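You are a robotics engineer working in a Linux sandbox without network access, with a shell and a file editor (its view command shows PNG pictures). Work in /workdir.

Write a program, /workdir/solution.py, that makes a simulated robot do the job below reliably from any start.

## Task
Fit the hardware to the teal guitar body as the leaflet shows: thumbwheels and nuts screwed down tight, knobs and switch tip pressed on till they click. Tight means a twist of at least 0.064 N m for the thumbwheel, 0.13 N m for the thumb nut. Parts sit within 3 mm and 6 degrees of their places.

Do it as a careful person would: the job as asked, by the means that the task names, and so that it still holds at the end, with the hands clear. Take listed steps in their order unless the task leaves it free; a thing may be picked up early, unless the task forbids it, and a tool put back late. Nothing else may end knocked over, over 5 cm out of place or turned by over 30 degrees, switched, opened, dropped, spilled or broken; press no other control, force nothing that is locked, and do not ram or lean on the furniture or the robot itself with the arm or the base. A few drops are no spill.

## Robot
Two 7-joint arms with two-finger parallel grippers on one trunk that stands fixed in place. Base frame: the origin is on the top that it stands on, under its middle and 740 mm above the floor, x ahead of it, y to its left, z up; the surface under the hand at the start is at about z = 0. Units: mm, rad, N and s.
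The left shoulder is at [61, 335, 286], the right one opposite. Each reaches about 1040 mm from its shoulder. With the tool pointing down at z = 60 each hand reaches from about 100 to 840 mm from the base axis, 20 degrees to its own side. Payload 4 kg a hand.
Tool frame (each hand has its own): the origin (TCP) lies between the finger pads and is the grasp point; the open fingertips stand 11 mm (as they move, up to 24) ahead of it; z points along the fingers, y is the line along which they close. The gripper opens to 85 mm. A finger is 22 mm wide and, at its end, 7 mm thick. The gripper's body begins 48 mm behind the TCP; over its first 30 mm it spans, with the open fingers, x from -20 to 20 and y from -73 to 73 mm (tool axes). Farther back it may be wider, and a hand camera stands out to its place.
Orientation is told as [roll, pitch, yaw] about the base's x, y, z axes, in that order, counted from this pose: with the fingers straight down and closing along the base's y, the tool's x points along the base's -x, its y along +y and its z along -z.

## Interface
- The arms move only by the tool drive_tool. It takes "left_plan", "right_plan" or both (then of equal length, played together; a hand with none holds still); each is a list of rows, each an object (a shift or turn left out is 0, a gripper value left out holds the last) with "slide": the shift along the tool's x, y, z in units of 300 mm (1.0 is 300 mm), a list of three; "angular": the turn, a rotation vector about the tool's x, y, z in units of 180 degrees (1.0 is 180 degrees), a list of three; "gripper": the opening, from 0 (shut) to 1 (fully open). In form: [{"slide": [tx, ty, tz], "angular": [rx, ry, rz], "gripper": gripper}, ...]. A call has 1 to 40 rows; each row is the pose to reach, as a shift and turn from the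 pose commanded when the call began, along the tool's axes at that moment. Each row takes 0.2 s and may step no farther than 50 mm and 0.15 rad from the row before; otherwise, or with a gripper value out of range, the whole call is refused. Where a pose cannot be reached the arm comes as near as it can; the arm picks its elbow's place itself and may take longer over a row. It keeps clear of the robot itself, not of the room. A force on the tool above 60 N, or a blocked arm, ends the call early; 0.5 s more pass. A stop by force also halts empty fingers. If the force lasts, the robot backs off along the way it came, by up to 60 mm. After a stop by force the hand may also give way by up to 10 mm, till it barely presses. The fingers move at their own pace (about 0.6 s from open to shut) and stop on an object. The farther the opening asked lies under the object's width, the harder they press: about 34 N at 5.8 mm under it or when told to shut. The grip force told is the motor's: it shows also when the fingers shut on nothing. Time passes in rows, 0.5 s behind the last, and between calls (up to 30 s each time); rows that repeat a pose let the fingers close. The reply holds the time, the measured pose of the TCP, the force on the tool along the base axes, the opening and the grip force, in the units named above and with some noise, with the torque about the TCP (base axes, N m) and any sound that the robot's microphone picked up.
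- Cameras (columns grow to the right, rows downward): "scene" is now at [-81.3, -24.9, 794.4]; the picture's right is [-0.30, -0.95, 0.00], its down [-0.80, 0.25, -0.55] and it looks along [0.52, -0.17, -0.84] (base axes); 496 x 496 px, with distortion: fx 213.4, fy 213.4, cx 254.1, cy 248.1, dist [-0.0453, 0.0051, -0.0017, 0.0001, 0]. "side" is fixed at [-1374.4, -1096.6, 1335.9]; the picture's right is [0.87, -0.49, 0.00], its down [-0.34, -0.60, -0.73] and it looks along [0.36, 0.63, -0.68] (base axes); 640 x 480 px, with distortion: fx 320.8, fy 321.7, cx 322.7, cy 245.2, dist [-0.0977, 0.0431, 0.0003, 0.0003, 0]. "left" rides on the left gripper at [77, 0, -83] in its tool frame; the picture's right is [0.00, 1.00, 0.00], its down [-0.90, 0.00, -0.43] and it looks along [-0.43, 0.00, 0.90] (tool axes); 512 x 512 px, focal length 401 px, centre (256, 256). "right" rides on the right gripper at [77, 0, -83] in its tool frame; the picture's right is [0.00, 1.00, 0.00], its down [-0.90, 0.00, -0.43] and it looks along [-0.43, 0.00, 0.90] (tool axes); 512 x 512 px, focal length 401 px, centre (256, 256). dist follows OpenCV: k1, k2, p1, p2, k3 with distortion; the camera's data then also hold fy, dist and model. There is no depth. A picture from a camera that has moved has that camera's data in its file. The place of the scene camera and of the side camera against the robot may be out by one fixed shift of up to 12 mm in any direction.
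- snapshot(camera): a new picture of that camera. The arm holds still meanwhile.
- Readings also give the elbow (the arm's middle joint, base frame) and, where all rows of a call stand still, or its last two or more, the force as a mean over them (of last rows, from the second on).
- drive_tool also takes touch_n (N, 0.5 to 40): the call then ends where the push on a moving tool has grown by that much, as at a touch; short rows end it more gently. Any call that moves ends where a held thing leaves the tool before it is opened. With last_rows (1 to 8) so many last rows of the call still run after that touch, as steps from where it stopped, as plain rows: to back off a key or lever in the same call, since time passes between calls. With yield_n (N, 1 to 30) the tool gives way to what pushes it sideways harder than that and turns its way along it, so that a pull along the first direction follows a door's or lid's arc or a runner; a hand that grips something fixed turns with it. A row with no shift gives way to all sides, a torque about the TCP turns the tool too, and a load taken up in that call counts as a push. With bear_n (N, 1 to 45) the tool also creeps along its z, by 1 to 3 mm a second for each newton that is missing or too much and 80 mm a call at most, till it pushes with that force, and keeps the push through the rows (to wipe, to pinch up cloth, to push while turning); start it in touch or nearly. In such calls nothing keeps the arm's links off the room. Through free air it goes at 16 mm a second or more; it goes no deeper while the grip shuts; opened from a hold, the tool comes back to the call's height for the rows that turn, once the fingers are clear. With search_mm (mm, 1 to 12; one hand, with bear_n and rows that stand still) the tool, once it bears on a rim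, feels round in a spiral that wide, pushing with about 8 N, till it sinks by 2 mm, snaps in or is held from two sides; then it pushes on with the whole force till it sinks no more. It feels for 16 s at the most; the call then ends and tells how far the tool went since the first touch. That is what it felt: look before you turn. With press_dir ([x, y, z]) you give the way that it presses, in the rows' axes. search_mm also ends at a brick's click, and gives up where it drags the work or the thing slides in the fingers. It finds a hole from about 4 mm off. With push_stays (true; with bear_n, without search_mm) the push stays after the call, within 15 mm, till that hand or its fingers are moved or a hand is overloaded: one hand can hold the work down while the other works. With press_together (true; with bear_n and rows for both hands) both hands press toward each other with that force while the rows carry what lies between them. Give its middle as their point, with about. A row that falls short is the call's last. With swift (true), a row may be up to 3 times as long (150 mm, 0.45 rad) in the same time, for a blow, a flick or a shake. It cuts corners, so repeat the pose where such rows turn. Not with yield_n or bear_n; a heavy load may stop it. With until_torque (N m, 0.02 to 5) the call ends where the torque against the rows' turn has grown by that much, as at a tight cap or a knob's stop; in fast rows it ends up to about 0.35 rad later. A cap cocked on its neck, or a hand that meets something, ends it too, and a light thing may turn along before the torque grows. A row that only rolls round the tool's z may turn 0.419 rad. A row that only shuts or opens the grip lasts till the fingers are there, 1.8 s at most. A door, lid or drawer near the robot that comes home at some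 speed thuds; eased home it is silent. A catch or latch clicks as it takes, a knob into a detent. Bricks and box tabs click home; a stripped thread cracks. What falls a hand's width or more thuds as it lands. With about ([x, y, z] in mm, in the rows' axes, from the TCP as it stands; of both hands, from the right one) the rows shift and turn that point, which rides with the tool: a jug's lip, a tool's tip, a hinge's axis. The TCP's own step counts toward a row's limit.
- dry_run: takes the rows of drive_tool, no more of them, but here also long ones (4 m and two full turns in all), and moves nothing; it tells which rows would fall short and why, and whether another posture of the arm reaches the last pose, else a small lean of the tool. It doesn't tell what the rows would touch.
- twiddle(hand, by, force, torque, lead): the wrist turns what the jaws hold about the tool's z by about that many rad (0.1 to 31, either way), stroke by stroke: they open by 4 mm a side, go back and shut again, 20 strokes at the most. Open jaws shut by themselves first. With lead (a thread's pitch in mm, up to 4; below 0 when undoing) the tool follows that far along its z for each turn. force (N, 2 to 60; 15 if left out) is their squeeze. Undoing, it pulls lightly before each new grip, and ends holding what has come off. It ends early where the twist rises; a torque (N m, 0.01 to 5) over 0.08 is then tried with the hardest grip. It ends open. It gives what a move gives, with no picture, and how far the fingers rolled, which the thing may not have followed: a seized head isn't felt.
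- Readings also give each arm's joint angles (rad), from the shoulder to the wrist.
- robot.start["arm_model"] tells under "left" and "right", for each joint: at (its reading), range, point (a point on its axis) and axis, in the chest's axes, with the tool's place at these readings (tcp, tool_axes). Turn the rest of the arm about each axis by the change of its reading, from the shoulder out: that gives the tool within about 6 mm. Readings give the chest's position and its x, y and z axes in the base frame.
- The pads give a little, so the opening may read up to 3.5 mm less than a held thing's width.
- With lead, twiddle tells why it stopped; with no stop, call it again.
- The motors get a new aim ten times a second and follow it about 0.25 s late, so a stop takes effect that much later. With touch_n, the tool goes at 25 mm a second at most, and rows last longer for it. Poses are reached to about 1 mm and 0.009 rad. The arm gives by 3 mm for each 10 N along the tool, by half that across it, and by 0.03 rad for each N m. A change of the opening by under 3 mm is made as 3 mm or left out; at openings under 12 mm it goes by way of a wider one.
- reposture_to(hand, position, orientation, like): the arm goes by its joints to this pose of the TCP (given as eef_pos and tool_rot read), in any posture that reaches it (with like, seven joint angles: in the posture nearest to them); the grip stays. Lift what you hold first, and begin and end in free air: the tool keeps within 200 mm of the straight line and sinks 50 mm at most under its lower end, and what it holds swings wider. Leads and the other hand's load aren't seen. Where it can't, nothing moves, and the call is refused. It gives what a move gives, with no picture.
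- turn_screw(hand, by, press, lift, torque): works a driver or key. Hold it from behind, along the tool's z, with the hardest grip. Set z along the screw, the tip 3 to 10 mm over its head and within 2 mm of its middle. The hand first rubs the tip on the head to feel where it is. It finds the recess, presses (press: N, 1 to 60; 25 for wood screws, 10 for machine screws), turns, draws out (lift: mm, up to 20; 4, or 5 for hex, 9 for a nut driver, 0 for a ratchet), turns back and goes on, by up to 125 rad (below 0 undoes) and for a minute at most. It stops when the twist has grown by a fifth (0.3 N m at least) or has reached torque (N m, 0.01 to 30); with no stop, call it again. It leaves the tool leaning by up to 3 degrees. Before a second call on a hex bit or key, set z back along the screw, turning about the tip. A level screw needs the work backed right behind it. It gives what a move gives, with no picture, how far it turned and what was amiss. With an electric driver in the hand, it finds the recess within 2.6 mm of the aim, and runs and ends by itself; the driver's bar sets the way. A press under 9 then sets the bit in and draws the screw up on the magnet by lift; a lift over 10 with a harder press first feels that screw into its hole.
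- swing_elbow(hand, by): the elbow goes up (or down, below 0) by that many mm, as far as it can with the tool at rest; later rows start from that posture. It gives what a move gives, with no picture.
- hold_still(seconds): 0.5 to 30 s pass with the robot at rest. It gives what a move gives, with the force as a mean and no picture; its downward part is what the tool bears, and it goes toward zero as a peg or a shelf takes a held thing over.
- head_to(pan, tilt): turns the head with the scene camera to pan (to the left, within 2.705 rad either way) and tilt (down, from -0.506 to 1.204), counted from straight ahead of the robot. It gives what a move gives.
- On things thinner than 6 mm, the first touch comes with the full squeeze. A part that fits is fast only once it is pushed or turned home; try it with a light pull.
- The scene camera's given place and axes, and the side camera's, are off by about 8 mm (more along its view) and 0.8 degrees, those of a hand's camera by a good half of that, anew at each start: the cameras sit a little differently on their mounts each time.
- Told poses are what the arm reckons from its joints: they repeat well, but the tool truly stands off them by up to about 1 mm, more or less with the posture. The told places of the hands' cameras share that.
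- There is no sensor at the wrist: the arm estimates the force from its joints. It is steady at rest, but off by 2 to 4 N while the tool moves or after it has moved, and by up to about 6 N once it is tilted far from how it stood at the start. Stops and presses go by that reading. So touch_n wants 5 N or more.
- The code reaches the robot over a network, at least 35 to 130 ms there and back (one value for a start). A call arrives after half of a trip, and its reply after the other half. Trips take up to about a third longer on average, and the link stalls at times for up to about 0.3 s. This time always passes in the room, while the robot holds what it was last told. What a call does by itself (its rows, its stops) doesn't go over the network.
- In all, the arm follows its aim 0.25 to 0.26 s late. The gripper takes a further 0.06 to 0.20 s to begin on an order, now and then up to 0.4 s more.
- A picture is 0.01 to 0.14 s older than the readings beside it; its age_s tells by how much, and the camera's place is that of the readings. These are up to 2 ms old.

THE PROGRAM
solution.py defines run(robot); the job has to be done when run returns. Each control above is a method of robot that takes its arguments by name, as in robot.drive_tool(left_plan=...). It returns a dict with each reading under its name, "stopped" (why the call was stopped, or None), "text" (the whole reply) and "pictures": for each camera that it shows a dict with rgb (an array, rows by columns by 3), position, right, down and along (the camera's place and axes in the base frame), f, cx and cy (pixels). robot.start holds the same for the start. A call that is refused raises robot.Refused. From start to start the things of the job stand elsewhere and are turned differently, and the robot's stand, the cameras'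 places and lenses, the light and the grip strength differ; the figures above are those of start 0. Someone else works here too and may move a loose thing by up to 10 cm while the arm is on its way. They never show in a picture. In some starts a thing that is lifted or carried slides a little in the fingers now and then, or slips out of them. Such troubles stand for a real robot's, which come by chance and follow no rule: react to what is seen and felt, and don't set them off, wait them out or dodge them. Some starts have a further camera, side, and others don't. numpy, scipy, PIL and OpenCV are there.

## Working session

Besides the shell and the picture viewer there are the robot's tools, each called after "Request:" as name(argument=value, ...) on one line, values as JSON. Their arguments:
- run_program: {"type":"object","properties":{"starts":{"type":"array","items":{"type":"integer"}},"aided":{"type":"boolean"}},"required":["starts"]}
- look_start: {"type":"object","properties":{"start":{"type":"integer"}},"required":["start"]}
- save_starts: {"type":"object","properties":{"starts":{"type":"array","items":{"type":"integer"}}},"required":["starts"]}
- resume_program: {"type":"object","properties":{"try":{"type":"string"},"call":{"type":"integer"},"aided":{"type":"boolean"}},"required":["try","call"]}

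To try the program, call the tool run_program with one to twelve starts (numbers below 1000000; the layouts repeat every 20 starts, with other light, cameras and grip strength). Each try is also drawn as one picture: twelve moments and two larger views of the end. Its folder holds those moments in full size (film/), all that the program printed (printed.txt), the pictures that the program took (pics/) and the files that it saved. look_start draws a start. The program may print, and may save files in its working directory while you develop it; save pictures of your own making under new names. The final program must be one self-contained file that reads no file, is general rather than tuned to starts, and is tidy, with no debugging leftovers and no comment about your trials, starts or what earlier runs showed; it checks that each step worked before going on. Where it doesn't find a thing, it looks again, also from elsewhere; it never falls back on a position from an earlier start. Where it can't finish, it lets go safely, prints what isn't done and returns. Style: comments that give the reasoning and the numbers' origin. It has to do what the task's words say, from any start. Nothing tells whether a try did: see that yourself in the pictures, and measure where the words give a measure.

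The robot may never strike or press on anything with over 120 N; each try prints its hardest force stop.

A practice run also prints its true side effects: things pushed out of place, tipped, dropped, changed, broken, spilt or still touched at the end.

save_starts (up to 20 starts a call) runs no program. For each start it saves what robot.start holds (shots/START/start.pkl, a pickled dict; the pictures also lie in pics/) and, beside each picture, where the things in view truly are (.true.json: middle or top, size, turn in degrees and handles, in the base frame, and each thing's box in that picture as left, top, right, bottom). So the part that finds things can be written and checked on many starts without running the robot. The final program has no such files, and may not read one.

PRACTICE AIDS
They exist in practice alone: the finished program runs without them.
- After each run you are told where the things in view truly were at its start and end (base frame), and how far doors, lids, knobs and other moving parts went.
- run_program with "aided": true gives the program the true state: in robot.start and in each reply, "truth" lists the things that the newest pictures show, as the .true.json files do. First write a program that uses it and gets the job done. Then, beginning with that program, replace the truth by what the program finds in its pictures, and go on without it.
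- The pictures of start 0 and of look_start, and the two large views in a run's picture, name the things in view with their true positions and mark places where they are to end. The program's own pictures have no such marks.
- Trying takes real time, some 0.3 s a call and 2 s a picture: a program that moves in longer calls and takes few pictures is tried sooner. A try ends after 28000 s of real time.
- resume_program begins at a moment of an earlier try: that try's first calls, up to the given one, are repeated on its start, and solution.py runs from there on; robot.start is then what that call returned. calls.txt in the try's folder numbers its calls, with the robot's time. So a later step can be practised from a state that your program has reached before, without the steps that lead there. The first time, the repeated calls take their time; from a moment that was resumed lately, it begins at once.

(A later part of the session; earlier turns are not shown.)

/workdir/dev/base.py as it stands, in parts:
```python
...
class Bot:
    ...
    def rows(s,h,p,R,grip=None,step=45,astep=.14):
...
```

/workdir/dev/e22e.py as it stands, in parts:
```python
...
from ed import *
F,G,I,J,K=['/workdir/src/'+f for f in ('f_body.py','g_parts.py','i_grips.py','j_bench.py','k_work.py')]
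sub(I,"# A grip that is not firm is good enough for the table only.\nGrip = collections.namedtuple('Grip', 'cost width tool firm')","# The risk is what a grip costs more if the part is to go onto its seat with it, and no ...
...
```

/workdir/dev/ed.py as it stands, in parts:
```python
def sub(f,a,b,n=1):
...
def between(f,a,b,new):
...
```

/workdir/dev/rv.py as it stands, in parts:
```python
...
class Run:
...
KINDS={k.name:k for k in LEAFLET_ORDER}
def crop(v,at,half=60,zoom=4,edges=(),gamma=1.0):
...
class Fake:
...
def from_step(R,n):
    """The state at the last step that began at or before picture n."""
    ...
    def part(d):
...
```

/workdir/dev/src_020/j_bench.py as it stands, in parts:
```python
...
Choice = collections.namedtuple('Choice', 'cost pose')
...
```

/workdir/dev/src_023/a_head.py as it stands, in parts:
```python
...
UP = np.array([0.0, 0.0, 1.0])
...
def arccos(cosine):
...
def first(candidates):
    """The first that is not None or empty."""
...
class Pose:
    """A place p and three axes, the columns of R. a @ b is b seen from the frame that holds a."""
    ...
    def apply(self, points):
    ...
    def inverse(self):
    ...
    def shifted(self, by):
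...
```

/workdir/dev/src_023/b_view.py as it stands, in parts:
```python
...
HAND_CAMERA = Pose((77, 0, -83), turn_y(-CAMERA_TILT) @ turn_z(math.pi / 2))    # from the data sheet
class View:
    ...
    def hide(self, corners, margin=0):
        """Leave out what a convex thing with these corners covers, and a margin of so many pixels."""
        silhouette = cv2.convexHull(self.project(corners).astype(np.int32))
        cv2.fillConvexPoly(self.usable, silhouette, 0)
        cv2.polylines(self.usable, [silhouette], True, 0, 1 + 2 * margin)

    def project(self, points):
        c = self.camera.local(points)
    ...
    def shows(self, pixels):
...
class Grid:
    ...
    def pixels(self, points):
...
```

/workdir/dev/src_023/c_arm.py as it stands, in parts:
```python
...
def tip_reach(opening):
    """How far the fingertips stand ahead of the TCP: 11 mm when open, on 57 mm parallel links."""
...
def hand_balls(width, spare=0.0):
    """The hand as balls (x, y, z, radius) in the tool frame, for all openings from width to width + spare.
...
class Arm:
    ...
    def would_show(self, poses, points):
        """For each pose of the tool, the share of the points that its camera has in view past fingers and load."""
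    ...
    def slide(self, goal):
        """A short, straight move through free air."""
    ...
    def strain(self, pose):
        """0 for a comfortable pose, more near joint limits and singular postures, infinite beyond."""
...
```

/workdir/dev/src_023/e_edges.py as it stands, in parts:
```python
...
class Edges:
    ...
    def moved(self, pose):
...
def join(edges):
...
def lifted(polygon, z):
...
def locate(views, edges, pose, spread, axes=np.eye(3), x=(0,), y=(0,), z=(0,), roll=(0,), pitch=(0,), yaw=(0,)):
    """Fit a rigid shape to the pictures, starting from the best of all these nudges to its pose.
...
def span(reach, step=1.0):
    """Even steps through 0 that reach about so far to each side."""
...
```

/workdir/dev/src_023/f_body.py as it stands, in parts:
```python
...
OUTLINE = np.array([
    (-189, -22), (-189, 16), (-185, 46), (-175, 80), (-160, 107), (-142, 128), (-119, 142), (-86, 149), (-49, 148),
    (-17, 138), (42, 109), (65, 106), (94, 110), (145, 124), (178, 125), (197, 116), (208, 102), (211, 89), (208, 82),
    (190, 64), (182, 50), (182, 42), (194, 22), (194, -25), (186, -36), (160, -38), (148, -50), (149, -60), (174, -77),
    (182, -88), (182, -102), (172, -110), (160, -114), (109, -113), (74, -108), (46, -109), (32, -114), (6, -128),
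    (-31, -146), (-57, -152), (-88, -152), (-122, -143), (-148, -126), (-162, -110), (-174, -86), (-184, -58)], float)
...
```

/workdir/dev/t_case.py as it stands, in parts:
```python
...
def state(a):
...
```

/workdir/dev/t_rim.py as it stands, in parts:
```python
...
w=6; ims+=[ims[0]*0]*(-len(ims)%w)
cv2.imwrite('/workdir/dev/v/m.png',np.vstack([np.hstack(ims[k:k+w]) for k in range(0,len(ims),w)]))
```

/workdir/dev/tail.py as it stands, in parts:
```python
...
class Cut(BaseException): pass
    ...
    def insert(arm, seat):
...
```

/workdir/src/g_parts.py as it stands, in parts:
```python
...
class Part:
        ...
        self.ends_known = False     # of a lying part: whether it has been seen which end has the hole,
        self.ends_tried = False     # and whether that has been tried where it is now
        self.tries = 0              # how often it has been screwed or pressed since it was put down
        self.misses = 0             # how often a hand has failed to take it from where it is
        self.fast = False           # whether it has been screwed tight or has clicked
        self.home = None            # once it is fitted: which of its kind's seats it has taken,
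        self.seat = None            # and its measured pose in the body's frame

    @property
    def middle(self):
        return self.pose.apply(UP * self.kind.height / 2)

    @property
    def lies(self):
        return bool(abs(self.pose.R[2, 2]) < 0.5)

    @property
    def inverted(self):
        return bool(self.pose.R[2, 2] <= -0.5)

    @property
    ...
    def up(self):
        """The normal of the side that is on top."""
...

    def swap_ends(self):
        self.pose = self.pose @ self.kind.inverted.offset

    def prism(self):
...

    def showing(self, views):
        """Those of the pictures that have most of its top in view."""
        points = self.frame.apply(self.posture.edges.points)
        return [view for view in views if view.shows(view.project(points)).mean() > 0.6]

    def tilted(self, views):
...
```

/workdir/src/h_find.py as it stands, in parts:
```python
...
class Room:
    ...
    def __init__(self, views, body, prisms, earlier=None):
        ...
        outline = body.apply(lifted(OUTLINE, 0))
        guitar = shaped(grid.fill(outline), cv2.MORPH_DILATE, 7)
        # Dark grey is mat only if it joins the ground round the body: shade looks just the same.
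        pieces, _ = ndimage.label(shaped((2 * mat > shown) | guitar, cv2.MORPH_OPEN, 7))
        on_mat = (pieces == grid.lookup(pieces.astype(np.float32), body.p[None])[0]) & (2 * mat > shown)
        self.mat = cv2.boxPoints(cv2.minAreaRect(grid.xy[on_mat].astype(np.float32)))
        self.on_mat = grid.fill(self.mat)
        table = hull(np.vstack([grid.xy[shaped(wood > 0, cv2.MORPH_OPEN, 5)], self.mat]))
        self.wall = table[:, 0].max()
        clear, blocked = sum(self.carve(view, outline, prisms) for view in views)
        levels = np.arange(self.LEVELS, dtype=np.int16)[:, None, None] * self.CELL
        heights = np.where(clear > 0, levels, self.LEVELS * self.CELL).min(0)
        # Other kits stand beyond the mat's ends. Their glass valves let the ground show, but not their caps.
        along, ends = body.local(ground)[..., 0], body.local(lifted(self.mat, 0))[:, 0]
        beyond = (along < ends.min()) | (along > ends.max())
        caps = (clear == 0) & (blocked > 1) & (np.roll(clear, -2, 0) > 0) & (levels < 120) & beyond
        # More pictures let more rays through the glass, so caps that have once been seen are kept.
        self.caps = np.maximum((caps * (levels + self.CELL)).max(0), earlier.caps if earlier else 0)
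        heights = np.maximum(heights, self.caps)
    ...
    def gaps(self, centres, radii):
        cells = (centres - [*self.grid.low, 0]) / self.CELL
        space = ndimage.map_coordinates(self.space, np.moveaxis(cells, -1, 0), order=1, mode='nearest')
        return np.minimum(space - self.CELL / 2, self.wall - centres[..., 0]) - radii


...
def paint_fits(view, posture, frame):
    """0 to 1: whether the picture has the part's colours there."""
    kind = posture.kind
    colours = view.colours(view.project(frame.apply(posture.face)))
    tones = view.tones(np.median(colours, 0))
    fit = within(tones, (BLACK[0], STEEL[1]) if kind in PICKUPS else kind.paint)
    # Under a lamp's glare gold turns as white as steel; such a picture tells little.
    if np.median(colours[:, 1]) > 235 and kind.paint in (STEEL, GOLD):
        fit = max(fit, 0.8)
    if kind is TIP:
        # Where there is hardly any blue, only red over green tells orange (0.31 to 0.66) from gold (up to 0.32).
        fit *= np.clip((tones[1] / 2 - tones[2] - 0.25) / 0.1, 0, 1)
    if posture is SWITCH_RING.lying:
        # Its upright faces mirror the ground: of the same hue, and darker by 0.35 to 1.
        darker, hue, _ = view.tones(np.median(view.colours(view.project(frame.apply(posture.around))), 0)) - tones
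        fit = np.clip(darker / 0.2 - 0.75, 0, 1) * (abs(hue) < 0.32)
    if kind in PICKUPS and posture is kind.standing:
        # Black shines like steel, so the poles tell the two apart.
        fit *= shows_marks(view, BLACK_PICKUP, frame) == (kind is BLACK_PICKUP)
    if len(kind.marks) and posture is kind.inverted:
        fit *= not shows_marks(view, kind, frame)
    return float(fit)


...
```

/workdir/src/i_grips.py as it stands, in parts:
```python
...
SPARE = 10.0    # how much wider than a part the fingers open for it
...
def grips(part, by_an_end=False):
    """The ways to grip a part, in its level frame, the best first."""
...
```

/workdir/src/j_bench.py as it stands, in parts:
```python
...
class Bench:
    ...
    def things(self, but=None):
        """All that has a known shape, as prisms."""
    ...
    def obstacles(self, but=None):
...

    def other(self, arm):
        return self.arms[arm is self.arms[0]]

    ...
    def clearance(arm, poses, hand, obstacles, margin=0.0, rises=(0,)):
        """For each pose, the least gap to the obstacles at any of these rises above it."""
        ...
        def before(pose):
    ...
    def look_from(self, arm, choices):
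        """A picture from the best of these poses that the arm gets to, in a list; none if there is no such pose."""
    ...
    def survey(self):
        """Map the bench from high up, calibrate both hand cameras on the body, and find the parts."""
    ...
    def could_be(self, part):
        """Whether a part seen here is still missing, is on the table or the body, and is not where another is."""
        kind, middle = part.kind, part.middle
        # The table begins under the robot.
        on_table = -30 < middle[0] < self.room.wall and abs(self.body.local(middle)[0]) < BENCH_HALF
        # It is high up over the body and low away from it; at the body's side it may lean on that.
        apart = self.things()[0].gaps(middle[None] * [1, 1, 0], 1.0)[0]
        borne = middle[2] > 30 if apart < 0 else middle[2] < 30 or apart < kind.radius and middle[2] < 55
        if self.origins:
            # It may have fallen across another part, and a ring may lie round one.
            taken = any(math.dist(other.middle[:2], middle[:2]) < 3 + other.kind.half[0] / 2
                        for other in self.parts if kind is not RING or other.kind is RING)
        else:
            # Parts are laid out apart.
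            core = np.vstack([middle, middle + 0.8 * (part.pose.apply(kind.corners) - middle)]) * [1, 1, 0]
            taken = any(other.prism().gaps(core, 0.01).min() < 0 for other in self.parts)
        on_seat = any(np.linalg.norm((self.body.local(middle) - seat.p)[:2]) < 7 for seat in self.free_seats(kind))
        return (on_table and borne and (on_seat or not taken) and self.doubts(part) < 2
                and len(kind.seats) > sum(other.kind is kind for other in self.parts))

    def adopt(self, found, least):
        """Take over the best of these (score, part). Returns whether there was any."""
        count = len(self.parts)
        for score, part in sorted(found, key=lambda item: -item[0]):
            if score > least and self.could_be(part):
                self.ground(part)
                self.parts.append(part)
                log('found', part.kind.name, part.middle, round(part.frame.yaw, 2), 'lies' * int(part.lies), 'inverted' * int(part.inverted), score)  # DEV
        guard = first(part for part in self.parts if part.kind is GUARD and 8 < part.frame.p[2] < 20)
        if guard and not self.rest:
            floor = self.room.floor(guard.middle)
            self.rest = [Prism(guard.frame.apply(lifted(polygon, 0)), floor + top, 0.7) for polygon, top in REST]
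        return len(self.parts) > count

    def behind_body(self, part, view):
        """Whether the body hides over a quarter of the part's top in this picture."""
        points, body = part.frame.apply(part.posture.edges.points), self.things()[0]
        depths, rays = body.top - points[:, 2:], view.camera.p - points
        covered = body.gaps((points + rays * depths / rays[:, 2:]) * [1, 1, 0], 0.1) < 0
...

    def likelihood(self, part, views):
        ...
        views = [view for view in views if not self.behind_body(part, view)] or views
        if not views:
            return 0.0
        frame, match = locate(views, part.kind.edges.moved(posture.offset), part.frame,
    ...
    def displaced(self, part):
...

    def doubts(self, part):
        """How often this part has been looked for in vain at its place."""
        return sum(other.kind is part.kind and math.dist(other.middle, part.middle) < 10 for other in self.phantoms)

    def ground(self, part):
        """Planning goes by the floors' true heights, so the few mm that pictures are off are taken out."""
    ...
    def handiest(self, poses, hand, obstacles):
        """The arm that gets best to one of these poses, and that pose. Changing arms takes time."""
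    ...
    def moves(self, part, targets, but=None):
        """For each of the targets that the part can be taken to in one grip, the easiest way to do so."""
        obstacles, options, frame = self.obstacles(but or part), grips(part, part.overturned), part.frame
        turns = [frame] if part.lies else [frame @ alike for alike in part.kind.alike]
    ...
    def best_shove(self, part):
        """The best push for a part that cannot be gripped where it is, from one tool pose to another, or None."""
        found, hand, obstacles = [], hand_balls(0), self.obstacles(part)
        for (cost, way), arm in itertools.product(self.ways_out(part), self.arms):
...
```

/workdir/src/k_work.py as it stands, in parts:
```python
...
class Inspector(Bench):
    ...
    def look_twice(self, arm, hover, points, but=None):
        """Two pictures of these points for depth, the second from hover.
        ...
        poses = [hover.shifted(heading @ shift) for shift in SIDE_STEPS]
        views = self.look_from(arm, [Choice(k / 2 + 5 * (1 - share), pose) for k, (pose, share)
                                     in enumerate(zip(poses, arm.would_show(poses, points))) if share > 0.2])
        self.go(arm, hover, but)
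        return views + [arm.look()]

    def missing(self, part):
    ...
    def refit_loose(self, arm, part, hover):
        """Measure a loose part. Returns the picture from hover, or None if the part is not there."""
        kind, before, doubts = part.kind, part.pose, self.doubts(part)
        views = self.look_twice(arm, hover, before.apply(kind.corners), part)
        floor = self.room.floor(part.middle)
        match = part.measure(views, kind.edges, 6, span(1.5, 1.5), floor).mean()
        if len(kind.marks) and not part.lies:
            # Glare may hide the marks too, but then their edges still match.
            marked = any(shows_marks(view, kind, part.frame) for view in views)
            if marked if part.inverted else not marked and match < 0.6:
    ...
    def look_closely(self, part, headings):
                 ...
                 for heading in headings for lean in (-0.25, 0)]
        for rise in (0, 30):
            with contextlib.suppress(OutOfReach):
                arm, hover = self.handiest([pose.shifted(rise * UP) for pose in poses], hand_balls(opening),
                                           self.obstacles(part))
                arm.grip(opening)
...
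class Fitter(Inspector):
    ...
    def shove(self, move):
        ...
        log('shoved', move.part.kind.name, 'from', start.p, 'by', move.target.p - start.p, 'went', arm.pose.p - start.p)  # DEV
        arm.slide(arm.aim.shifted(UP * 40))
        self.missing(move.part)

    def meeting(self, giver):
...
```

```bash
cd /workdir; RUN=024 python dev/t_s.py 212:76 206:199; cat > dev/t_b.py <<'E'
import sys; sys.path.insert(0,'/workdir/dev')
from t_case import *
for a in sys.argv[1:]:
    b=state(a); p=first(p for p in b.parts if p.kind is b.kind and p.seat is None and b.displaced(p)); b.ground(p)
    obs=b.obstacles(p); rows=[]
    frame=p.frame; turns=[frame] if p.lies else [frame@al for al in p.kind.alike]
    for g in grips(p):
        for t in turns:
            pose=t@g.tool
            for arm in b.arms:
                if arm.strain(pose)==math.inf: continue
                gs=[b.clearance(arm,[pose],hand_balls(g.width,SPARE),[o],0,(0,15,40,75))[0] for o in (b.room,b.things()[0])]
                rest=b.clearance(arm,[pose],hand_balls(g.width,SPARE),[o for o in obs if o is not b.room],0,(0,15,40,75))[0]
                rows.append((min(gs[0],rest),gs[0],gs[1],rest,arm.name,g.width,round(g.cost,1),(pose@Pose(UP*tip_reach(g.width))).p.round(),pose.R[:,2].round(2),pose.R[:,0].round(1)))
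    print(a)
    for r in sorted(rows,key=lambda r:-r[0])[:6]: print(np.round(r[:4],1),*r[4:])
    print(' only room blocks')
    for r in sorted([r for r in rows if r[3]>0],key=lambda r:-r[0])[:6]: print(np.round(r[:4],1),*r[4:])
    i,j=np.round((p.middle[:2]-b.room.grid.low)/6).astype(int)
    print(b.room.grid.xy[i:i+22,j,0]); print(b.room.heights[i:i+22,j])
E
RUN=024 python dev/t_b.py 212:76 206:199; grep -i -A12 '"leaflet' shots/12/pics/000_scene.true.json | tr -d '\n ' | cut -c1-600
```

```text
212:76
206:199
  -1.5 [-12.  28.] | 38 0 0 | 38 0 0
  -1.0 [-15.  19.] | 114 0 0 | 114 0 0
  -0.5 [-14.  11.] | 114 0 0 | 114 0 0
  -0.3 [-6.  2.] | 114 0 0 | 114 0 0
  -0.2 [-6.  1.] | 114 0 0 | 114 0 0
  -2.4 [-33. -84.] | 114 12 12 best path gap -5.4 | 114 10 10 best path gap -5.4
  -3.1 [ -9. -77.] | 114 12 12 best path gap 1.3 | 114 10 10 best path gap 1.3
  -0.3 [ 4. 11.] | 114 0 0 | 114 0 0
  -1.0 [ 2. 18.] | 114 4 4 best path gap 5.4 | 114 4 4 best path gap 5.4
  -1.8 [-8. 53.] | 114 6 6 best path gap 3.5 | 114 0 0
212:76
[-1.8 -1.8  4.4  4.4] right 10.2 3.1 [ 463. -399.   10.] [ 0.29  0.07 -0.96] [-0.9 -0.2 -0.3]
[-4.1  6.9 -4.1 -4.1] right 10.2 2.2 [ 455. -402.   10.] [ 0.29  0.07 -0.96] [-0.9 -0.2 -0.3]
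[-6.5 -1.2 -6.5 -6.5] right 10.2 2.8 [ 446. -404.    8.] [ 0.15  0.04 -0.99] [-1.  -0.2 -0.1]
[-6.7 17.2 -6.7 -6.7] left 10.2 3.9 [ 446. -320.   13.] [ 0.55  0.13 -0.83] [0.8 0.2 0.6]
[-7.8 18.1 -7.8 -7.8] right 10.2 2.8 [ 427. -324.    8.] [ 0.15  0.04 -0.99] [-1.  -0.2 -0.1]
[-10.  -10.    1.8   1.8] right 10.2 1.9 [ 455. -402.    8.] [ 0.15  0.04 -0.99] [-1.  -0.2 -0.1]
 only room blocks
[-1.8 -1.8  4.4  4.4] right 10.2 3.1 [ 463. -399.   10.] [ 0.29  0.07 -0.96] [-0.9 -0.2 -0.3]
[-10.  -10.    1.8   1.8] right 10.2 1.9 [ 455. -402.    8.] [ 0.15  0.04 -0.99] [-1.  -0.2 -0.1]
[-18.7 -18.7  10.4  10.4] right 10.2 2.8 [ 464. -399.    8.] [ 0.15  0.04 -0.99] [-1.  -0.2 -0.1]
[-25.4 -25.4   7.7   7.7] left 4.3 4.8 [ 458. -344.   14.] [ 0.16 -0.66 -0.73] [ 0.2 -0.7  0.7]
[-26.  -26.    7.8   7.8] right 4.3 2.6 [ 457. -338.    6.] [ 0.  0. -1.] [ 0.2 -1.   0. ]
[-26.  -26.    7.3   7.3] right 4.3 2.6 [ 466. -377.    6.] [ 0.  0. -1.] [ 0.2 -1.   0. ]
[438. 444. 450. 456. 462. 468. 474. 480. 486. 492. 498. 504. 510. 516. 522. 528. 534. 540. 546. 552. 558. 564.]
[  0   0   0   0   0   0   0  48 120 282 282 282 282 282 282 282 282 282 282 282 282 282]
206:199
[-1.2  6.2 -1.2 -1.2] left 16 1.2 [ 503. -241.    7.] [ 0.14  0.06 -0.99] [-0.9 -0.4 -0.1]
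[-1.5  6.  -1.5 -1.5] left 16 0.7 [ 503. -241.    5.] [ 0.14  0.06 -0.99] [-0.9 -0.4 -0.1]
[-2. -2.  0.  0.] left 16 0.6 [ 499. -243.    6.] [ 0.  0. -1.] [-0.9 -0.4  0. ]
[-2.7 -2.7 -0.1 -0.1] left 16 0.0 [ 499. -243.    3.] [ 0.  0. -1.] [-0.9 -0.4  0. ]
[-7.7 -7.5 -7.7 -7.7] left 16 1.1 [ 503. -241.    7.] [ 0.27  0.12 -0.96] [0.9 0.4 0.3]
[-7.7 -7.5 -7.7 -7.7] right 16 1.1 [ 503. -241.    7.] [ 0.27  0.12 -0.96] [0.9 0.4 0.3]
 only room blocks
[-2. -2.  0.  0.] left 16 0.6 [ 499. -243.    6.] [ 0.  0. -1.] [-0.9 -0.4  0. ]
[-27. -27.   0.   0.] left 16 0.6 [ 499. -243.    6.] [ 0.  0. -1.] [0.9 0.4 0. ]
[-27. -27.   0.   0.] right 16 0.6 [ 499. -243.    6.] [ 0.  0. -1.] [0.9 0.4 0. ]
[-35.2 -35.2   1.3   1.3] right 16 0.7 [ 494. -245.    5.] [-0.14 -0.06 -0.99] [ 0.9  0.4 -0.1]
[-35.2 -35.2   1.5   1.5] right 16 1.2 [ 494. -245.    7.] [-0.14 -0.06 -0.99] [ 0.9  0.4 -0.1]
[-44.8 -44.8   2.1   2.1] right 16 1.1 [ 495. -245.    7.] [-0.27 -0.12 -0.96] [ 0.9  0.4 -0.3]
[498. 504. 510. 516. 522. 528. 534. 540. 546. 552. 558. 564. 570. 576. 582. 588. 594. 600. 606. 612. 618. 624.]
[  0   0   0   0   0   0   0  54  84 114 108 108 126 282 282 282 282 282 282 282 282 282]
```

```bash
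cd /workdir; F='dry run|touch_n|by way of|swing_elbow|--- |held |body off| above | eased '; echo 215; cat runs/024_start215/printed.txt | cut -c1-150; awk '/DROP switch tip/{p=1} p' runs/024_start215/log.txt | grep -v -E "$F" | head -70 | cut -c1-180
```

```text
215
The switch ring is not at [ 443. -380.]; looking for it.
Trying again: no switch ring is to be seen on the bench.
Trying again: no switch ring is to be seen on the bench.
The switch ring is not at [ 442. -378.]; looking for it.
Trying again: no switch ring is to be seen on the bench.
The switch ring is not at [ 441. -378.]; looking for it.
Trying again: no switch ring is to be seen on the bench.
gave up too long: switch ring
Not done: thumbwheel, thumbwheel, bridge, spacer, spacer, tailpiece, thumb nut, thumb nut, bridge pickup, neck pickup, pickup ring, pickup ring, pickg
Trying again: no hand had room to take a switch tip.
The switch tip is not at [575. 244.]; looking for it.
Trying again: neither hand gets over the switch tip.
Trying again: the right arm was stopped on its way: stopped in row 20 (right hand): the held thing left the tool; the commanded pose is now the measur
Trying again: the left arm was stopped on its way: dropped.
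Trying again: the left arm was stopped on its way: dropped.
Trying again: the right arm was stopped on its way: dropped.
The tone knob is not at [249. 139.]; looking for it.
The tone knob is not at [509.  86.]; looking for it.
The tone knob is not at [509.  84.]; looking for it.
The tone knob is not at [508.  69.]; looking for it.
Stopped time is up
Not done: thumbwheel, thumbwheel, bridge, spacer, spacer, tailpiece, thumb nut, thumb nut, bridge pickup, neck pickup, pickup ring, pickup ring, pickg
  1673 #208 === DROP switch tip row 8 at [407.19 303.08 120.06] now [371.7 175.8 119.7]
  1673 #208 TROUBLE the left arm was stopped on its way: dropped
  1688 #210 seek switch tip [(0.91, 410.0, 305.0, 10.0, 0), (0.81, 410.0, 305.0, 10.0, 0), (0.41, 409.0, 305.0, 7.0, 90)]
  1688 #210 found switch tip [409.94 305.48  10.  ] -0.0   0.91
  1692 #210 move switch tip right cost 4.7 w 12.1 lean 0.45 from [409.94 305.48  10.  ] to [528.   328.29   0.  ]
  1722 #212 loose switch tip at [410.79 304.55  12.07] off [ 0.84 -0.92  2.07] -0.0 match 0.83 paint 1.0
  1722 #212       hole 16 [115. 116. 118. 119. 119. 120. 120. 120. 120. 120. 120. 120. 120. 120. 119. 119. 116.]
  1726 #212 down 0.35 [0.08 0.12 0.35] lift -0.1
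  1729 #212 shut 12.2 of 12.1 moved [0.08 0.02 0.15] lift -0.1
  1742 #213 put down 4.97 -0.2
  1744 #213 move switch tip left cost 1.61 w 12.1 lean 0.0 from [528.31 329.37   8.  ] to [ 433.01 -139.83   55.06]
  1769 #215 loose switch tip at [529.49 335.13   6.77] off [ 1.18  5.75 -1.23] -0.0 match 0.78 paint 1.0
  1769 #215       hole 16 [94. 95. 96. 96. 96. 97. 97. 97. 97. 97. 96. 97. 96. 95. 96. 97. 96.]
  1769 #215 move switch tip left cost 1.31 w 12.1 lean 0.0 from [529.49 335.13   8.  ] to [ 433.01 -139.83   55.06]
  1780 #217 loose switch tip at [529.75 334.69   7.47] off [ 0.26 -0.43 -0.53] -0.0 match 0.78 paint 1.0
  1780 #217       hole 16 [90. 91. 92. 92. 92. 92. 92. 93. 92. 92. 92. 92. 92. 92. 92. 91. 91.]
  1784 #217 down -0.27 [ 0.35  0.21 -0.27] lift 1.7
  1787 #217 shut 12.2 of 12.1 moved [ 0.45  0.21 -0.07] lift 2.0
  1796 #217 === DROP switch tip row 5 at [487.68 334.46 120.2 ] now [407.1 282.5 120.8]
  1796 #217 TROUBLE the left arm was stopped on its way: dropped
  1808 #219 seek switch tip [(0.74, 493.0, 334.0, 8.0, 90), (0.62, 493.0, 334.0, 13.0, 90), (0.58, 496.0, 335.0, 9.0, 0)]
  1808 #219 found switch tip [492.99 334.45   8.05] 0.04 lies  0.74
  1826 #221 loose switch tip at [494.11 333.63   7.84] off [ 1.15 -1.19 -0.21] -0.13 match 0.76 paint 1.0
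  1826 #221       hole 16 [27. 27. 27. 28. 28. 29. 29. 29. 28. 28. 28. 27. 28. 27. 27. 27. 27.]
  1826 #221 move switch tip left cost 4.66 w 16 lean 0.15 from [494.11 333.63   8.05] to [584.   304.29   6.05]
  1844 #223 loose switch tip at [493.99 332.92   8.67] off [-0.14 -0.51  0.62] 0.06 match 0.79 paint 1.0
  1848 #223 down -0.55 [-0.06 -0.16 -0.55] lift 0.5
  1851 #223 shut 16.0 of 16 moved [-0.06 -0.26  0.55] lift -0.1
  1864 #224 put down 1.25 2.1
  1867 #224 move switch tip right cost 3.08 w 12.1 lean 0.96 from [576.23 304.13   6.09] to [576.   304.29   0.  ]
  1890 #226 loose switch tip at [576.98 298.77   6.77] off [ 0.74 -5.56  0.67] -0.03 match 0.78 paint 1.0
  1890 #226 move switch tip right cost 2.81 w 12.1 lean 0.96 from [576.98 298.77   6.05] to [576.   304.29   0.  ]
  1900 #228 loose switch tip at [577.28 298.74   6.38] off [0.31 0.11 0.33] 0.02 match 0.76 paint 1.0
  1904 #228 down -0.02 [ 0.26 -0.3  -0.02] lift -3.0
  1907 #228 shut 12.2 of 12.1 moved [ 0.26 -0.3  -0.12] lift -3.1
  1922 #229 put down 0.47 0.3
  1924 #229 move switch tip left cost 1.62 w 12.1 lean 0.0 from [576.1 304.7   8. ] to [ 433.01 -139.83   55.06]
  1948 #231 loose switch tip at [576.2  304.93   7.6 ] off [ 0.09  0.23 -0.4 ] -0.0 match 0.76 paint 1.0
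  1948 #231       hole 16 [101. 102. 104. 103. 103. 104. 104. 105. 104. 104. 103. 102. 101. 101. 101. 100.  99.]
  1952 #231 down -0.2 [-0.2   0.57 -0.2 ] lift 1.6
  1955 #231 shut 12.2 of 12.1 moved [-0.2   0.57 -0.1 ] lift 1.6
  1974 #233 lowered [ 0.19  0.09 -3.67] 0.3 depth 3.67 force [-0.4 -1.9  2. ] lift 0.1
  1976 #233        drive_tool {'bear_n': 19, 'press_dir': [-0.0001626049710488029, 6.144562125554826e-09, 0.9999999867798114]} -> None | heard: snap
  1982 #233 pressed 19 depth 13.17 True
  2008 #235 seat switch tip off [-0.01 -0.19 -1.51] angle 0.0 match [0.67 0.83]
  2008 #235 move tone knob right cost 0.58 w 25.22 lean 0.0 from [327.22 275.76  10.  ] to [243.37 124.8   47.42]
  2032 #237 loose tone knob at [330.15 274.45   8.63] off [ 2.93 -1.31 -1.37] 0.0 match 0.63 paint 1.0
  2032 #237       hole 16 [64. 64. 64. 65. 65. 65. 65. 65. 66. 67. 67. 68. 69. 70. 71. 73. 73.]
  2036 #237 down -0.04 [ 0.45  0.15 -0.04] lift -0.2
  2039 #237 shut 24.8 of 25.22 moved [ 0.05  0.25 -0.24] lift -0.2
  2048 #237 === DROP tone knob row 8 at [262.89 139.51 112.49] now [229.8  71.6 112.9]
  2048 #237 TROUBLE the right arm was stopped on its way: dropped
  2075 #239 seek tone knob [(0.6, 249.0, 139.0, 58.0, 90), (0.47, 248.0, 142.0, 54.0, 0), (0.37, 247.0, 144.0, 53.0, 33)]
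  2075 #239 found tone knob [248.5  139.38  58.03] 2.41 lies  0.6
  2078 #239    truth {'name': 'volume knob', 'centre': [448.0, 247.0, 10.0], 'yaw': -64.0, 'tilt': 0, 'foot_top_z': [2.0, 18.0]}
  2078 #239    truth {'name': 'volume knob', 'centre': [365.0, 434.0, 10.0], 'yaw': -6.0, 'tilt': 0, 'foot_top_z': [2.0, 18.0]}
  2078 #239    truth {'name': 'tone knob', 'centre': [392.0, 297.0, 10.0], 'yaw': 153.0, 'tilt': 0, 'foot_top_z': [2.0, 18.0]}
  2078 #239    truth {'name': 'tone knob', 'centre': [249.0, 137.0, 61.0], 'yaw': 145.0, 'tilt': 131, 'foot_top_z': [42.0, 79.0]}
  2088 #241 loose tone knob at [248.3  138.03  59.28] off [ 0.11 -0.97  1.25] 0.18 match 0.35 paint 1.0
  2098 #243 seek tone knob [(0.45, 245.0, 142.0, 54.0, 0), (0.45, 247.0, 143.0, 54.0, 29), (0.44, 246.0, 143.0, 54.0, 31)]
  2119 #247 seek tone knob [(0.5, 248.0, 139.0, 59.0, 90), (0.45, 244.0, 141.0, 55.0, 0), (0.44, 254.0, 252.0, -2.0, 41)]
  2146 #251 seek tone knob [(0.51, 248.0, 139.0, 59.0, 90), (0.44, 244.0, 141.0, 55.0, 0), (0.44, 254.0, 251.0, -1.0, 35)]
  2175 #255 seek tone knob [(0.63, 509.0, 86.0, 13.0, 90), (0.61, 509.0, 98.0, 13.0, 90), (0.6, 509.0, 76.0, 13.0, 90)]
  2175 #255 found tone knob [508.9   85.95  14.61] -0.01 lies  0.63
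  2182 #255    truth {'name': 'volume knob', 'centre': [448.0, 247.0, 10.0], 'yaw': -64.0, 'tilt': 0, 'foot_top_z': [2.0, 18.0]}
  2182 #255    truth {'name': 'volume knob', 'centre': [365.0, 434.0, 10.0], 'yaw': -6.0, 'tilt': 0, 'foot_top_z': [2.0, 18.0]}
  2182 #255    truth {'name': 'tone knob', 'centre': [392.0, 297.0, 10.0], 'yaw': 153.0, 'tilt': 0, 'foot_top_z': [2.0, 18.0]}
  2182 #255    truth {'name': 'tone knob', 'centre': [249.0, 137.0, 61.0], 'yaw': 145.0, 'tilt': 131, 'foot_top_z': [42.0, 79.0]}
  2197 #257 loose tone knob at [512.85  84.98  16.18] off [4.09 0.42 1.57] -0.05 match 0.13 paint 0.0
  2210 #259 seek tone knob [(0.3, 541.0, 183.0, 14.0, 90), (0.26, 585.0, -149.0, 14.0, 90), (0.22, 583.0, 148.0, 14.0, 90)]
```

```bash
cd /workdir; F='dry run|touch_n|by way of|swing_elbow|--- |held |body off| above | eased '; echo 213; grep -B14 -A3 "shut to 0" runs/024_start213/log.txt | grep -v -E "$F" | cut -c1-180 | head -60; echo 216; grep -B14 -A10 "does not go onto" runs/024_start216/log.txt | grep -v -E "dry run|touch_n" | cut -c1-200 | head -40
```

```text
213
   543 #55 shut 9.9 of 10.2 moved [ 0.34  0.   -0.09] lift -0.1
   549 #55        drive_tool {} -> None | heard: thud
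   554 #55 === DROP pickup ring row 11 at [ 512.34 -626.63  363.9 ] now [ 456.9 -522.3  316.1]
   554 #55 TROUBLE the right arm was stopped on its way: dropped
   569 #57 seek pickup ring [(0.94, 519.0, -641.0, 5.0, 0), (0.84, 519.0, -642.0, 5.0, 0), (0.45, 500.0, -648.0, 25.0, 90)]
   569 #57 found pickup ring [ 518.53 -641.31    6.  ] 0.62   0.94
   574 #57    truth {'name': 'pickup ring', 'centre': [92.0, -573.0, 4.0], 'yaw': 143.0, 'tilt': 0, 'foot_top_z': [0.0, 8.0]}
   574 #57    truth {'name': 'pickup ring', 'centre': [518.0, -643.0, 6.0], 'yaw': -145.0, 'tilt': 2, 'foot_top_z': [0.0, 11.0]}
   574 #57    truth {'name': 'switch ring', 'centre': [526.0, -582.0, 16.0], 'yaw': -76.0, 'tilt': 0, 'foot_top_z': [14.0, 17.0]}
   574 #57 move pickup ring right cost 2.6 w 10.2 lean 0.0 from [ 518.53 -641.31    6.  ] to [ 347.83 -187.12   46.22]
   586 #59 loose pickup ring at [ 518.46 -641.09    5.71] off [-0.16  0.34 -0.28] -0.0 match 0.91 paint 1.0
   590 #59 down -0.32 [-0.22  0.41 -0.32] lift 1.1
   594 #59 shut 0.0 of 10.2 moved [ 0.48 -0.09  1.18] lift 2.7
   594 #59 TROUBLE the fingers shut to 0 mm on a pickup ring of 10 mm
   599 #59 move pickup ring right cost 3.17 w 10.2 lean -0.15 from [ 518.46 -641.09    5.71] to [ 347.83 -187.12   46.22]
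   610 #61 loose pickup ring at [ 519.27 -641.7     5.23] off [ 0.84 -0.64 -0.49] 0.02 match 0.92 paint 1.0
--
   617 #61 shut 9.9 of 10.2 moved [-0.52 -0.46  0.13] lift 0.9
   621 #61        drive_tool {} -> None | heard: thud
   626 #61 === DROP pickup ring row 8 at [ 391.84 -584.1   148.42] now [ 355.4 -499.2  149.1]
   626 #61 TROUBLE the right arm was stopped on its way: dropped
   640 #63 seek pickup ring [(0.86, 366.0, -551.0, 6.0, 0), (0.76, 366.0, -551.0, 7.0, 0), (0.28, 165.0, -573.0, 5.0, 0)]
   640 #63 found pickup ring [ 365.68 -551.4     6.  ] 0.55   0.86
   645 #63    truth {'name': 'pickup ring', 'centre': [92.0, -573.0, 4.0], 'yaw': 143.0, 'tilt': 0, 'foot_top_z': [0.0, 8.0]}
   645 #63    truth {'name': 'pickup ring', 'centre': [365.0, -553.0, 6.0], 'yaw': -149.0, 'tilt': 0, 'foot_top_z': [2.0, 10.0]}
   645 #63    truth {'name': 'switch ring', 'centre': [526.0, -582.0, 16.0], 'yaw': -76.0, 'tilt': 0, 'foot_top_z': [14.0, 17.0]}
   645 #63 move pickup ring right cost 2.53 w 10.2 lean 0.0 from [ 365.68 -551.4     6.  ] to [ 347.83 -187.12   46.22]
   660 #65 loose pickup ring at [ 365.12 -551.98    6.42] off [-0.54 -0.61  0.42] -0.0 match 0.96 paint 1.0
   664 #65 down -0.39 [-0.21 -0.33 -0.39] lift -1.7
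   668 #65 shut 0.0 of 10.2 moved [ 0.69 -0.43  2.11] lift 2.6
   668 #65 TROUBLE the fingers shut to 0 mm on a pickup ring of 10 mm
   673 #65 move pickup ring right cost 2.71 w 10.2 lean 0.0 from [ 365.12 -551.98    6.42] to [ 347.83 -187.12   46.22]
   688 #67 loose pickup ring at [ 364.95 -552.83    6.19] off [-0.18 -0.83 -0.23] 0.01 match 0.96 paint 1.0
216
   465 #52 --- switch ring [152.  84.   0.]
   465 #52 move switch ring right cost 1.45 w 33.28 lean 0.0 from [ 431.16 -335.08    3.5 ] to [ 433.44 -140.45   45.64]
   478 #54 loose switch ring at [ 430.6  -335.25    2.59] off [-0.56 -0.16 -0.91] 0.0 match 0.72 paint 1.0
   482 #54 down -0.26 [-0.9  -0.15 -0.26] lift -0.2
   487 #54 floor [ 0.2  -0.05 -0.36] 0.8
   490 #54 shut 31.7 of 33.28 moved [ 0.5  -0.05  0.14] lift 0.9
   500 #56 held switch ring [-0.15  0.33 -1.62] [-0.   -0.08  0.  ] [0.85] | [-0.14  0.33 -1.63] [-0.   -0.15  0.  ] [0.85] |
   500 #56 body off [-0.29  0.47 -0.68] -0.01 match [0.87 0.46] points 267
   504 #56 above [0.47 0.38 3.15] 0.27 depth wanted 4.8
   508 #56 lowered [ 0.17 -0.02 -4.05] 0.27 depth 4.05 force [-0.3  2.5 -0.6] lift 1.7
   525 #56        drive_tool {'bear_n': 10, 'press_dir': [-0.0013202393316588523, -5.9502958137108656e-09, 0.9999991284836736], 'search_mm': 4} -> None | the right tool went since the first touch: [-0
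   526 #56 searched [ 0.17 -0.22 -4.05] depth 4.04 force [-2.   1.3  8.7]
   534 #56 TROUBLE the switch ring does not go onto its seat
   545 #57 held switch ring [-0.03 -0.26 -1.93] [0.  0.3 0. ] [0.81] | [-0.06 -0.23 -1.97] [-0.   1.9  0. ] [0.88] |
   549 #57 put down 0.48 3.2
   554 #57 --- switch ring [152.  84.   0.]
   554 #57 move switch ring left cost 1.73 w 33.28 lean 0.0 from [156.19 -68.51   1.5 ] to [ 433.15 -139.99   44.96]
   578 #59 loose switch ring at [155.73 -70.23   0.77] off [-0.46 -1.72 -0.73] 0.0 match 0.88 paint 1.0
   582 #59 down 0.15 [-0.33  0.33  0.15] lift 1.5
   586 #59 floor [-0.23 -0.17 -0.25] -0.8
   588 #59 shut 32.9 of 33.28 moved [-0.03  0.33  0.15] lift 4.3
   598 #61 held switch ring [0.09 0.28 0.45] [-0.   0.2 -0. ] [0.82] | [0.14 0.27 0.28] [-0.    1.02  0.  ] [0.81] |
```

```bash
cd /workdir; cp -r src dev/src_024; cat > /tmp/e1.py <<'E'
import sys; sys.path.insert(0,'/workdir/dev')
from ed import *
sub('b_view.py','''        """Leave out what a convex thing with these corners covers, and a margin of so many pixels."""
        silhouette = cv2.convexHull(self.project(corners).astype(np.int32))
        cv2.fillConvexPoly(self.usable, silhouette, 0)
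''','''        """Leave out what a convex thing with these corners covers, and a margin of so many pixels."""
        self.cover(cv2.convexHull(self.project(corners).astype(np.int32)), margin)

    def cover(self, silhouette, margin=0):
        cv2.fillPoly(self.usable, [silhouette], 0)
''')
sub('g_parts.py','''    def showing(self, views):
        """Those of the pictures that have most of its top in view."""
        points = self.frame.apply(self.posture.edges.points)
        return [view for view in views if view.shows(view.project(points)).mean() > 0.6]
''','''    def showing(self, views, share=0.6):
        """Those of the pictures that have more than this share of its top in view."""
        return [view for view in views if view.shows(view.project(self.top_edges)).mean() > share]
''')
sub('g_parts.py','''    def swap_ends(self):''','''    @property
    def top_edges(self):
        return self.frame.apply(self.posture.edges.points)

    def swap_ends(self):''')
sub('h_find.py','''    kind = posture.kind
    colours = view.colours(view.project(frame.apply(posture.face)))
''','''    kind, pixels = posture.kind, view.project(frame.apply(posture.face))
    shown = view.shows(pixels)
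    colours = view.colours(pixels[shown] if shown.any() else pixels)
''')
sub('h_find.py','''        self.wall = table[:, 0].max()
''','''        self.wall = table[:, 0].max()
        self.margin = self.CELL / 2
''')
sub('h_find.py','''        return np.minimum(space - self.CELL / 2, self.wall - centres[..., 0]) - radii
''','''        return np.minimum(space - self.margin, self.wall - centres[..., 0]) - radii
''')
between('j_bench.py','''    def behind_body(self, part, view):''','''        if not views:
            return 0.0''','''    def behind_body(self, points, eye):
        """The share of the points that the body hides from this eye."""
        body = self.things()[0]
        depths, rays = body.top - points[:, 2:], eye - points
        covered = body.gaps((points + rays * depths / rays[:, 2:]) * [1, 1, 0], 0.1) < 0
        return np.mean(covered & (depths[:, 0] > 5))

    def likelihood(self, part, views):
        """0 to 1. A part looks right from all sides, is hardly inside other things, and is new since the survey."""
        posture, edges, views = part.posture, part.posture.edges.moved(part.frame), part.showing(views)
        views = [view for view in views if self.behind_body(edges.points, view.camera.p) <= 0.25] or views
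''')
sub('j_bench.py','''    def doubts(self, part):
        """How often this part has been looked for in vain at its place."""
        return sum(other.kind is part.kind and math.dist(other.middle, part.middle) < 10 for other in self.phantoms)
''','''    def doubts(self, part):
        """The phantoms for each time that this part has been looked for in vain at its place."""
        return [other for other in self.phantoms if other.kind is part.kind and math.dist(other.middle, part.middle) < 10]
''')
sub('j_bench.py','self.doubts(part) < 2','len(self.doubts(part)) < 2')
sub('j_bench.py','''                self.ground(part)
                self.parts.append(part)
''','''                self.ground(part)
                part.misses = max((other.misses for other in self.doubts(part)), default=0)
                self.parts.append(part)
''')
sub('j_bench.py','''    def other(self, arm):''','''    def obstacles_at(self, part):
        """The room's map keeps 6 mm or more off things. For a part that is hard to get at, 5 of them are given up."""
        room = copy.copy(self.room)
        room.margin -= 5 * (part.misses > 1)
        return [room if obstacle is self.room else obstacle for obstacle in self.obstacles(part)]

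    def other(self, arm):''')
sub('j_bench.py','''self.obstacles(but or part), grips(part''','''self.obstacles_at(but or part), grips(part''')
sub('j_bench.py','''[], hand_balls(0), self.obstacles(part)''','''[], hand_balls(0), self.obstacles_at(part)''')
sub('k_work.py','''        views = self.look_from(arm, [Choice(k / 2 + 5 * (1 - share), pose) for k, (pose, share)
                                     in enumerate(zip(poses, arm.would_show(poses, points))) if share > 0.2])
''','''        views = self.look_from(arm, [
            Choice(k / 2 + 5 * (1 - share + self.behind_body(points, pose.apply(HAND_CAMERA.p))), pose)
            for k, (pose, share) in enumerate(zip(poses, arm.would_show(poses, points))) if share > 0.2])
''')
sub('k_work.py','''        views = self.look_twice(arm, hover, before.apply(kind.corners), part)
        floor = self.room.floor(part.middle)
''','''        views = self.look_twice(arm, hover, before.apply(kind.corners), part)
        if part.prism().top < self.body.p[2] - 5:
            for view in views:
                view.cover(view.project(self.body.apply(lifted(OUTLINE, 0))).astype(np.int32))
        views, floor = part.showing(views, 0.15) or views, self.room.floor(part.middle)
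''')
sub('k_work.py','''Returns the picture from hover, or None if the part is not there."""''','''Returns the last picture that shows it, or None if the part is not there."""''')
sub('k_work.py','''        for rise in (0, 30):
            with contextlib.suppress(OutOfReach):
                arm, hover = self.handiest([pose.shifted(rise * UP) for pose in poses], hand_balls(opening),
''','''        best = [pose for pose in poses if self.behind_body(part.top_edges, pose.apply(HAND_CAMERA.p)) <= 0.25]
        for tried, rise in itertools.product(filter(None, (best, poses)), (0, 30)):
            with contextlib.suppress(OutOfReach):
                arm, hover = self.handiest([pose.shifted(rise * UP) for pose in tried], hand_balls(opening),
''')
sub('k_work.py','''        arm.slide(arm.aim.shifted(UP * 40))
        self.missing(move.part)''','''        arm.slide(arm.aim.shifted(UP * 40))
        move.part.misses = 0
        self.missing(move.part)''')
E
cat dev/ed.py; python /tmp/e1.py; grep -n "doubts" src/*.py; awk 'length>120' src/*.py | grep -v "# DEV$"
```

```text
def sub(f,a,b,n=1):
    s=open(f).read(); assert s.count(a)>=1,(f,a); assert n!=1 or s.count(a)==1,(f,a,s.count(a)); open(f,'w').write(s.replace(a,b))
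def between(f,a,b,new):
    s=open(f).read(); i=s.index(a); j=s.index(b,i) if b else len(s); open(f,'w').write(s[:i]+new+s[j:])
src/j_bench.py:325:        return (on_table and borne and (on_seat or not taken) and self.doubts(part) < 2
src/j_bench.py:371:    def doubts(self, part):
src/k_work.py:37:        kind, before, doubts = part.kind, part.pose, self.doubts(part)
src/k_work.py:53:        if match < (0.35 if doubts else 0.5) or paint < 0.3 * (match < 0.7 or not doubts):Traceback (most recent call last):
  File "/tmp/e1.py", line 3, in <module>
    sub('b_view.py','''        """Leave out what a convex thing with these corners covers, and a margin of so many pixels."""
    ~~~^^^^^^^^^^^^^^^^^^^^^^^^^^^^^^^^^^^^^^^^^^^^^^^^^^^^^^^^^^^^^^^^^^^^^^^^^^^^^^^^^^^^^^^^^^^^^^^^^^^^^^^^^^^^^^^^^^^^^^
            silhouette = cv2.convexHull(self.project(corners).astype(np.int32))
            ^^^^^^^^^^^^^^^^^^^^^^^^^^^^^^^^^^^^^^^^^^^^^^^^^^^^^^^^^^^^^^^^^^^
    ...<5 lines>...
            cv2.fillPoly(self.usable, [silhouette], 0)
            ^^^^^^^^^^^^^^^^^^^^^^^^^^^^^^^^^^^^^^^^^^
    ''')
    ^^^^
  File "/workdir/dev/ed.py", line 2, in sub
    s=open(f).read(); assert s.count(a)>=1,(f,a); assert n!=1 or s.count(a)==1,(f,a,s.count(a)); open(f,'w').write(s.replace(a,b))
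      ~~~~^^^
FileNotFoundError: [Errno 2] No such file or directory: 'b_view.py'
```

```bash
cd /workdir/src; python /tmp/e1.py; cd ..; awk 'length>120' src/*.py | grep -v "# DEV$"; cat > dev/t_l.py <<'E'
"""t_l.py run:n ...: redo refit_loose on the logged pictures that end at n."""
import sys; sys.path.insert(0,'/workdir/dev')
from t_case import *
def one(a):
    r,n=a.split(':'); n=int(n); r=r if '_' in r else os.environ.get('RUN','024')+'_start'+r
    R=Run(r); f=[f for f in R.fits if f[0][-1]==n][-1]; b=from_step(R,f[0][0]-1); k=KINDS[f[3]]
    p=min([p for p in b.parts if p.kind is k and p.seat is None],key=lambda p:math.dist(p.pose.p,f[1]))
    out=[]; ds.log=lambda *x:out.append(' '.join(str(np.round(y,2)) if not isinstance(y,str) else y for y in x)); ds.log_fit=lambda *x:None
    b.look_twice=lambda *x:[R[m] for m in f[0]]; b.missing=lambda p:out.append('MISSING')
    t=time.process_time(); b.refit_loose(None,p,None)
    return a+' %.1fs tilt %.0f\n  '%(time.process_time()-t,np.degrees(arccos(p.pose.R[2,2])))+'\n  '.join(o[:170] for o in out if 'hole' not in o)
if __name__=='__main__':
    from multiprocessing import Pool
    for o in Pool(2,maxtasksperchild=1).imap(one,sys.argv[1:]): print(o,flush=True)
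E
python dev/t_l.py 212:74 212:83 212:90 212:94 212:155 206:190 206:197 206:208 206:236 215:241 215:257
```

```text
        return [other for other in self.phantoms if other.kind is part.kind and math.dist(other.middle, part.middle) < 10]
212:74 1.4s tilt 0
  loose pickup ring at [ 442.04 -362.69    5.16] off [ 2.   -0.49 -0.84] -0.0 match 0.72 paint 1.0
212:83 1.3s tilt 0
  loose pickup ring at [ 442.36 -362.42    5.11] off [ 1.97  0.52 -0.89] 0.0 match 0.73 paint 1.0
212:90 1.4s tilt 0
  loose pickup ring at [ 442.34 -362.37    5.22] off [-0.02  0.01  0.12] -0.01 match 0.64 paint 1.0
212:94 1.4s tilt 0
        wider [ 8.8  -0.48 -8.23] [-0.31 -0.08 -0.3 ] [0.37 0.43] [0.46 0.56]
  loose pickup ring at [ 442.13 -362.84    5.21] off [  2.79   1.51 -11.18] -0.0 match 0.51 paint 1.0
212:155 1.4s tilt 11
        wider [-1.14  1.86 -2.73] [ 0.44 -4.07 -3.87] [0.46 0.41] [0.57 0.59]
  loose pickup ring at [ 430.43 -363.89   18.2 ] off [-8.12  2.2  -4.5 ] -0.15 match 0.58 paint 1.0
206:190 0.1s tilt 90
  loose switch tip at [ 498.76 -243.49    8.4 ] off [-0.26 -0.2   0.35] 0.1 match 0.75 paint 1.0
206:197 0.0s tilt 90
  loose switch tip at [ 498.   -244.91    8.99] off [-0.5  -1.3   0.94] 0.04 match 0.75 paint 1.0
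206:208 0.0s tilt 90
  loose switch tip at [ 498.35 -244.78    9.17] off [-0.39 -1.29  1.12] 0.03 match 0.77 paint 1.0
206:236 0.2s tilt 0
        wider [ 3.02  0.93 -2.95] [-14.94  29.15  -0.1 ] [0.26 0.38] [0.46 0.4 ]
  loose switch tip at [ 495.1  -248.24   10.  ] off [-3.41 -6.62 -0.  ] -0.08 match 0.3 paint 1.0
  MISSING
215:241 0.7s tilt 90
  loose tone knob at [248.3  138.03  59.28] off [ 0.11 -0.97  1.25] 0.18 match 0.35 paint 1.0
  MISSING
215:257 0.7s tilt 90
  loose tone knob at [511.58  91.65  14.02] off [ 2.68  5.83 -0.59] -0.02 match 0.15 paint 0.0
  MISSING
```

```bash
cd /workdir; python - <<'E'
import sys; sys.path.insert(0,'/workdir/dev')
from ed import *
sub('src/j_bench.py','''        return [other for other in self.phantoms if other.kind is part.kind and math.dist(other.middle, part.middle) < 10]''','''        return [other for other in self.phantoms
                if other.kind is part.kind and math.dist(other.middle, part.middle) < 10]''')
E
cat > dev/t_k.py <<'E'
import sys; sys.path.insert(0,'/workdir/dev')
from t_case import *
ims=[]
for a in sys.argv[1:]:
    r,n=a.split(':'); n=int(n); r=r if '_' in r else os.environ.get('RUN','024')+'_start'+r
    R=Run(r); f=[f for f in R.fits if f[0][-1]==n][-1]; k=KINDS[f[3]]; pose=Pose(f[1],f[2]); views=[R[m] for m in f[0]]
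    mid=Pose(UP*k.height/2); edges=k.edges.moved(mid.inverse()); c=(pose@mid).p; t=time.process_time()
    # axis anywhere on the upper half sphere
    p,m=locate(views,edges,Pose(c),[1,1,1,0.05,0.05,0],x=span(4.5,1.5),y=span(4.5,1.5),z=span(4.5,1.5),roll=span(1.2,0.17),pitch=span(1.2,0.17))
    print(a,p.p.round(1),np.degrees(arccos(p.R[2,2])),m,time.process_time()-t)
    for v in views: ims.append(cv2.resize(crop(v,c,70,3,[edges.moved(p)],.7),(380,380)))
w=4; ims+=[ims[0]*0]*(-len(ims)%w)
cv2.imwrite('/workdir/dev/v/m.png',np.vstack([np.hstack(ims[k:k+w]) for k in range(0,len(ims),w)]))
E
python dev/t_k.py 215:241 215:257 206:236 215:237
```

```text
215:241 [249.1 137.8  59.6] 46.907785851814786 [0.52 0.57] 1.5754733239999998
215:257 [508.3  86.7  15.2] 40.43185158481361 [0.42 0.23] 1.4581492209999998
206:236 [ 500.8 -248.6   20.6] 67.25398790208911 [0.23 0.42] 0.700248449
215:237 [329.6 276.   11. ] 10.008203504910446 [0.59 0.53] 1.4599253380000006
```

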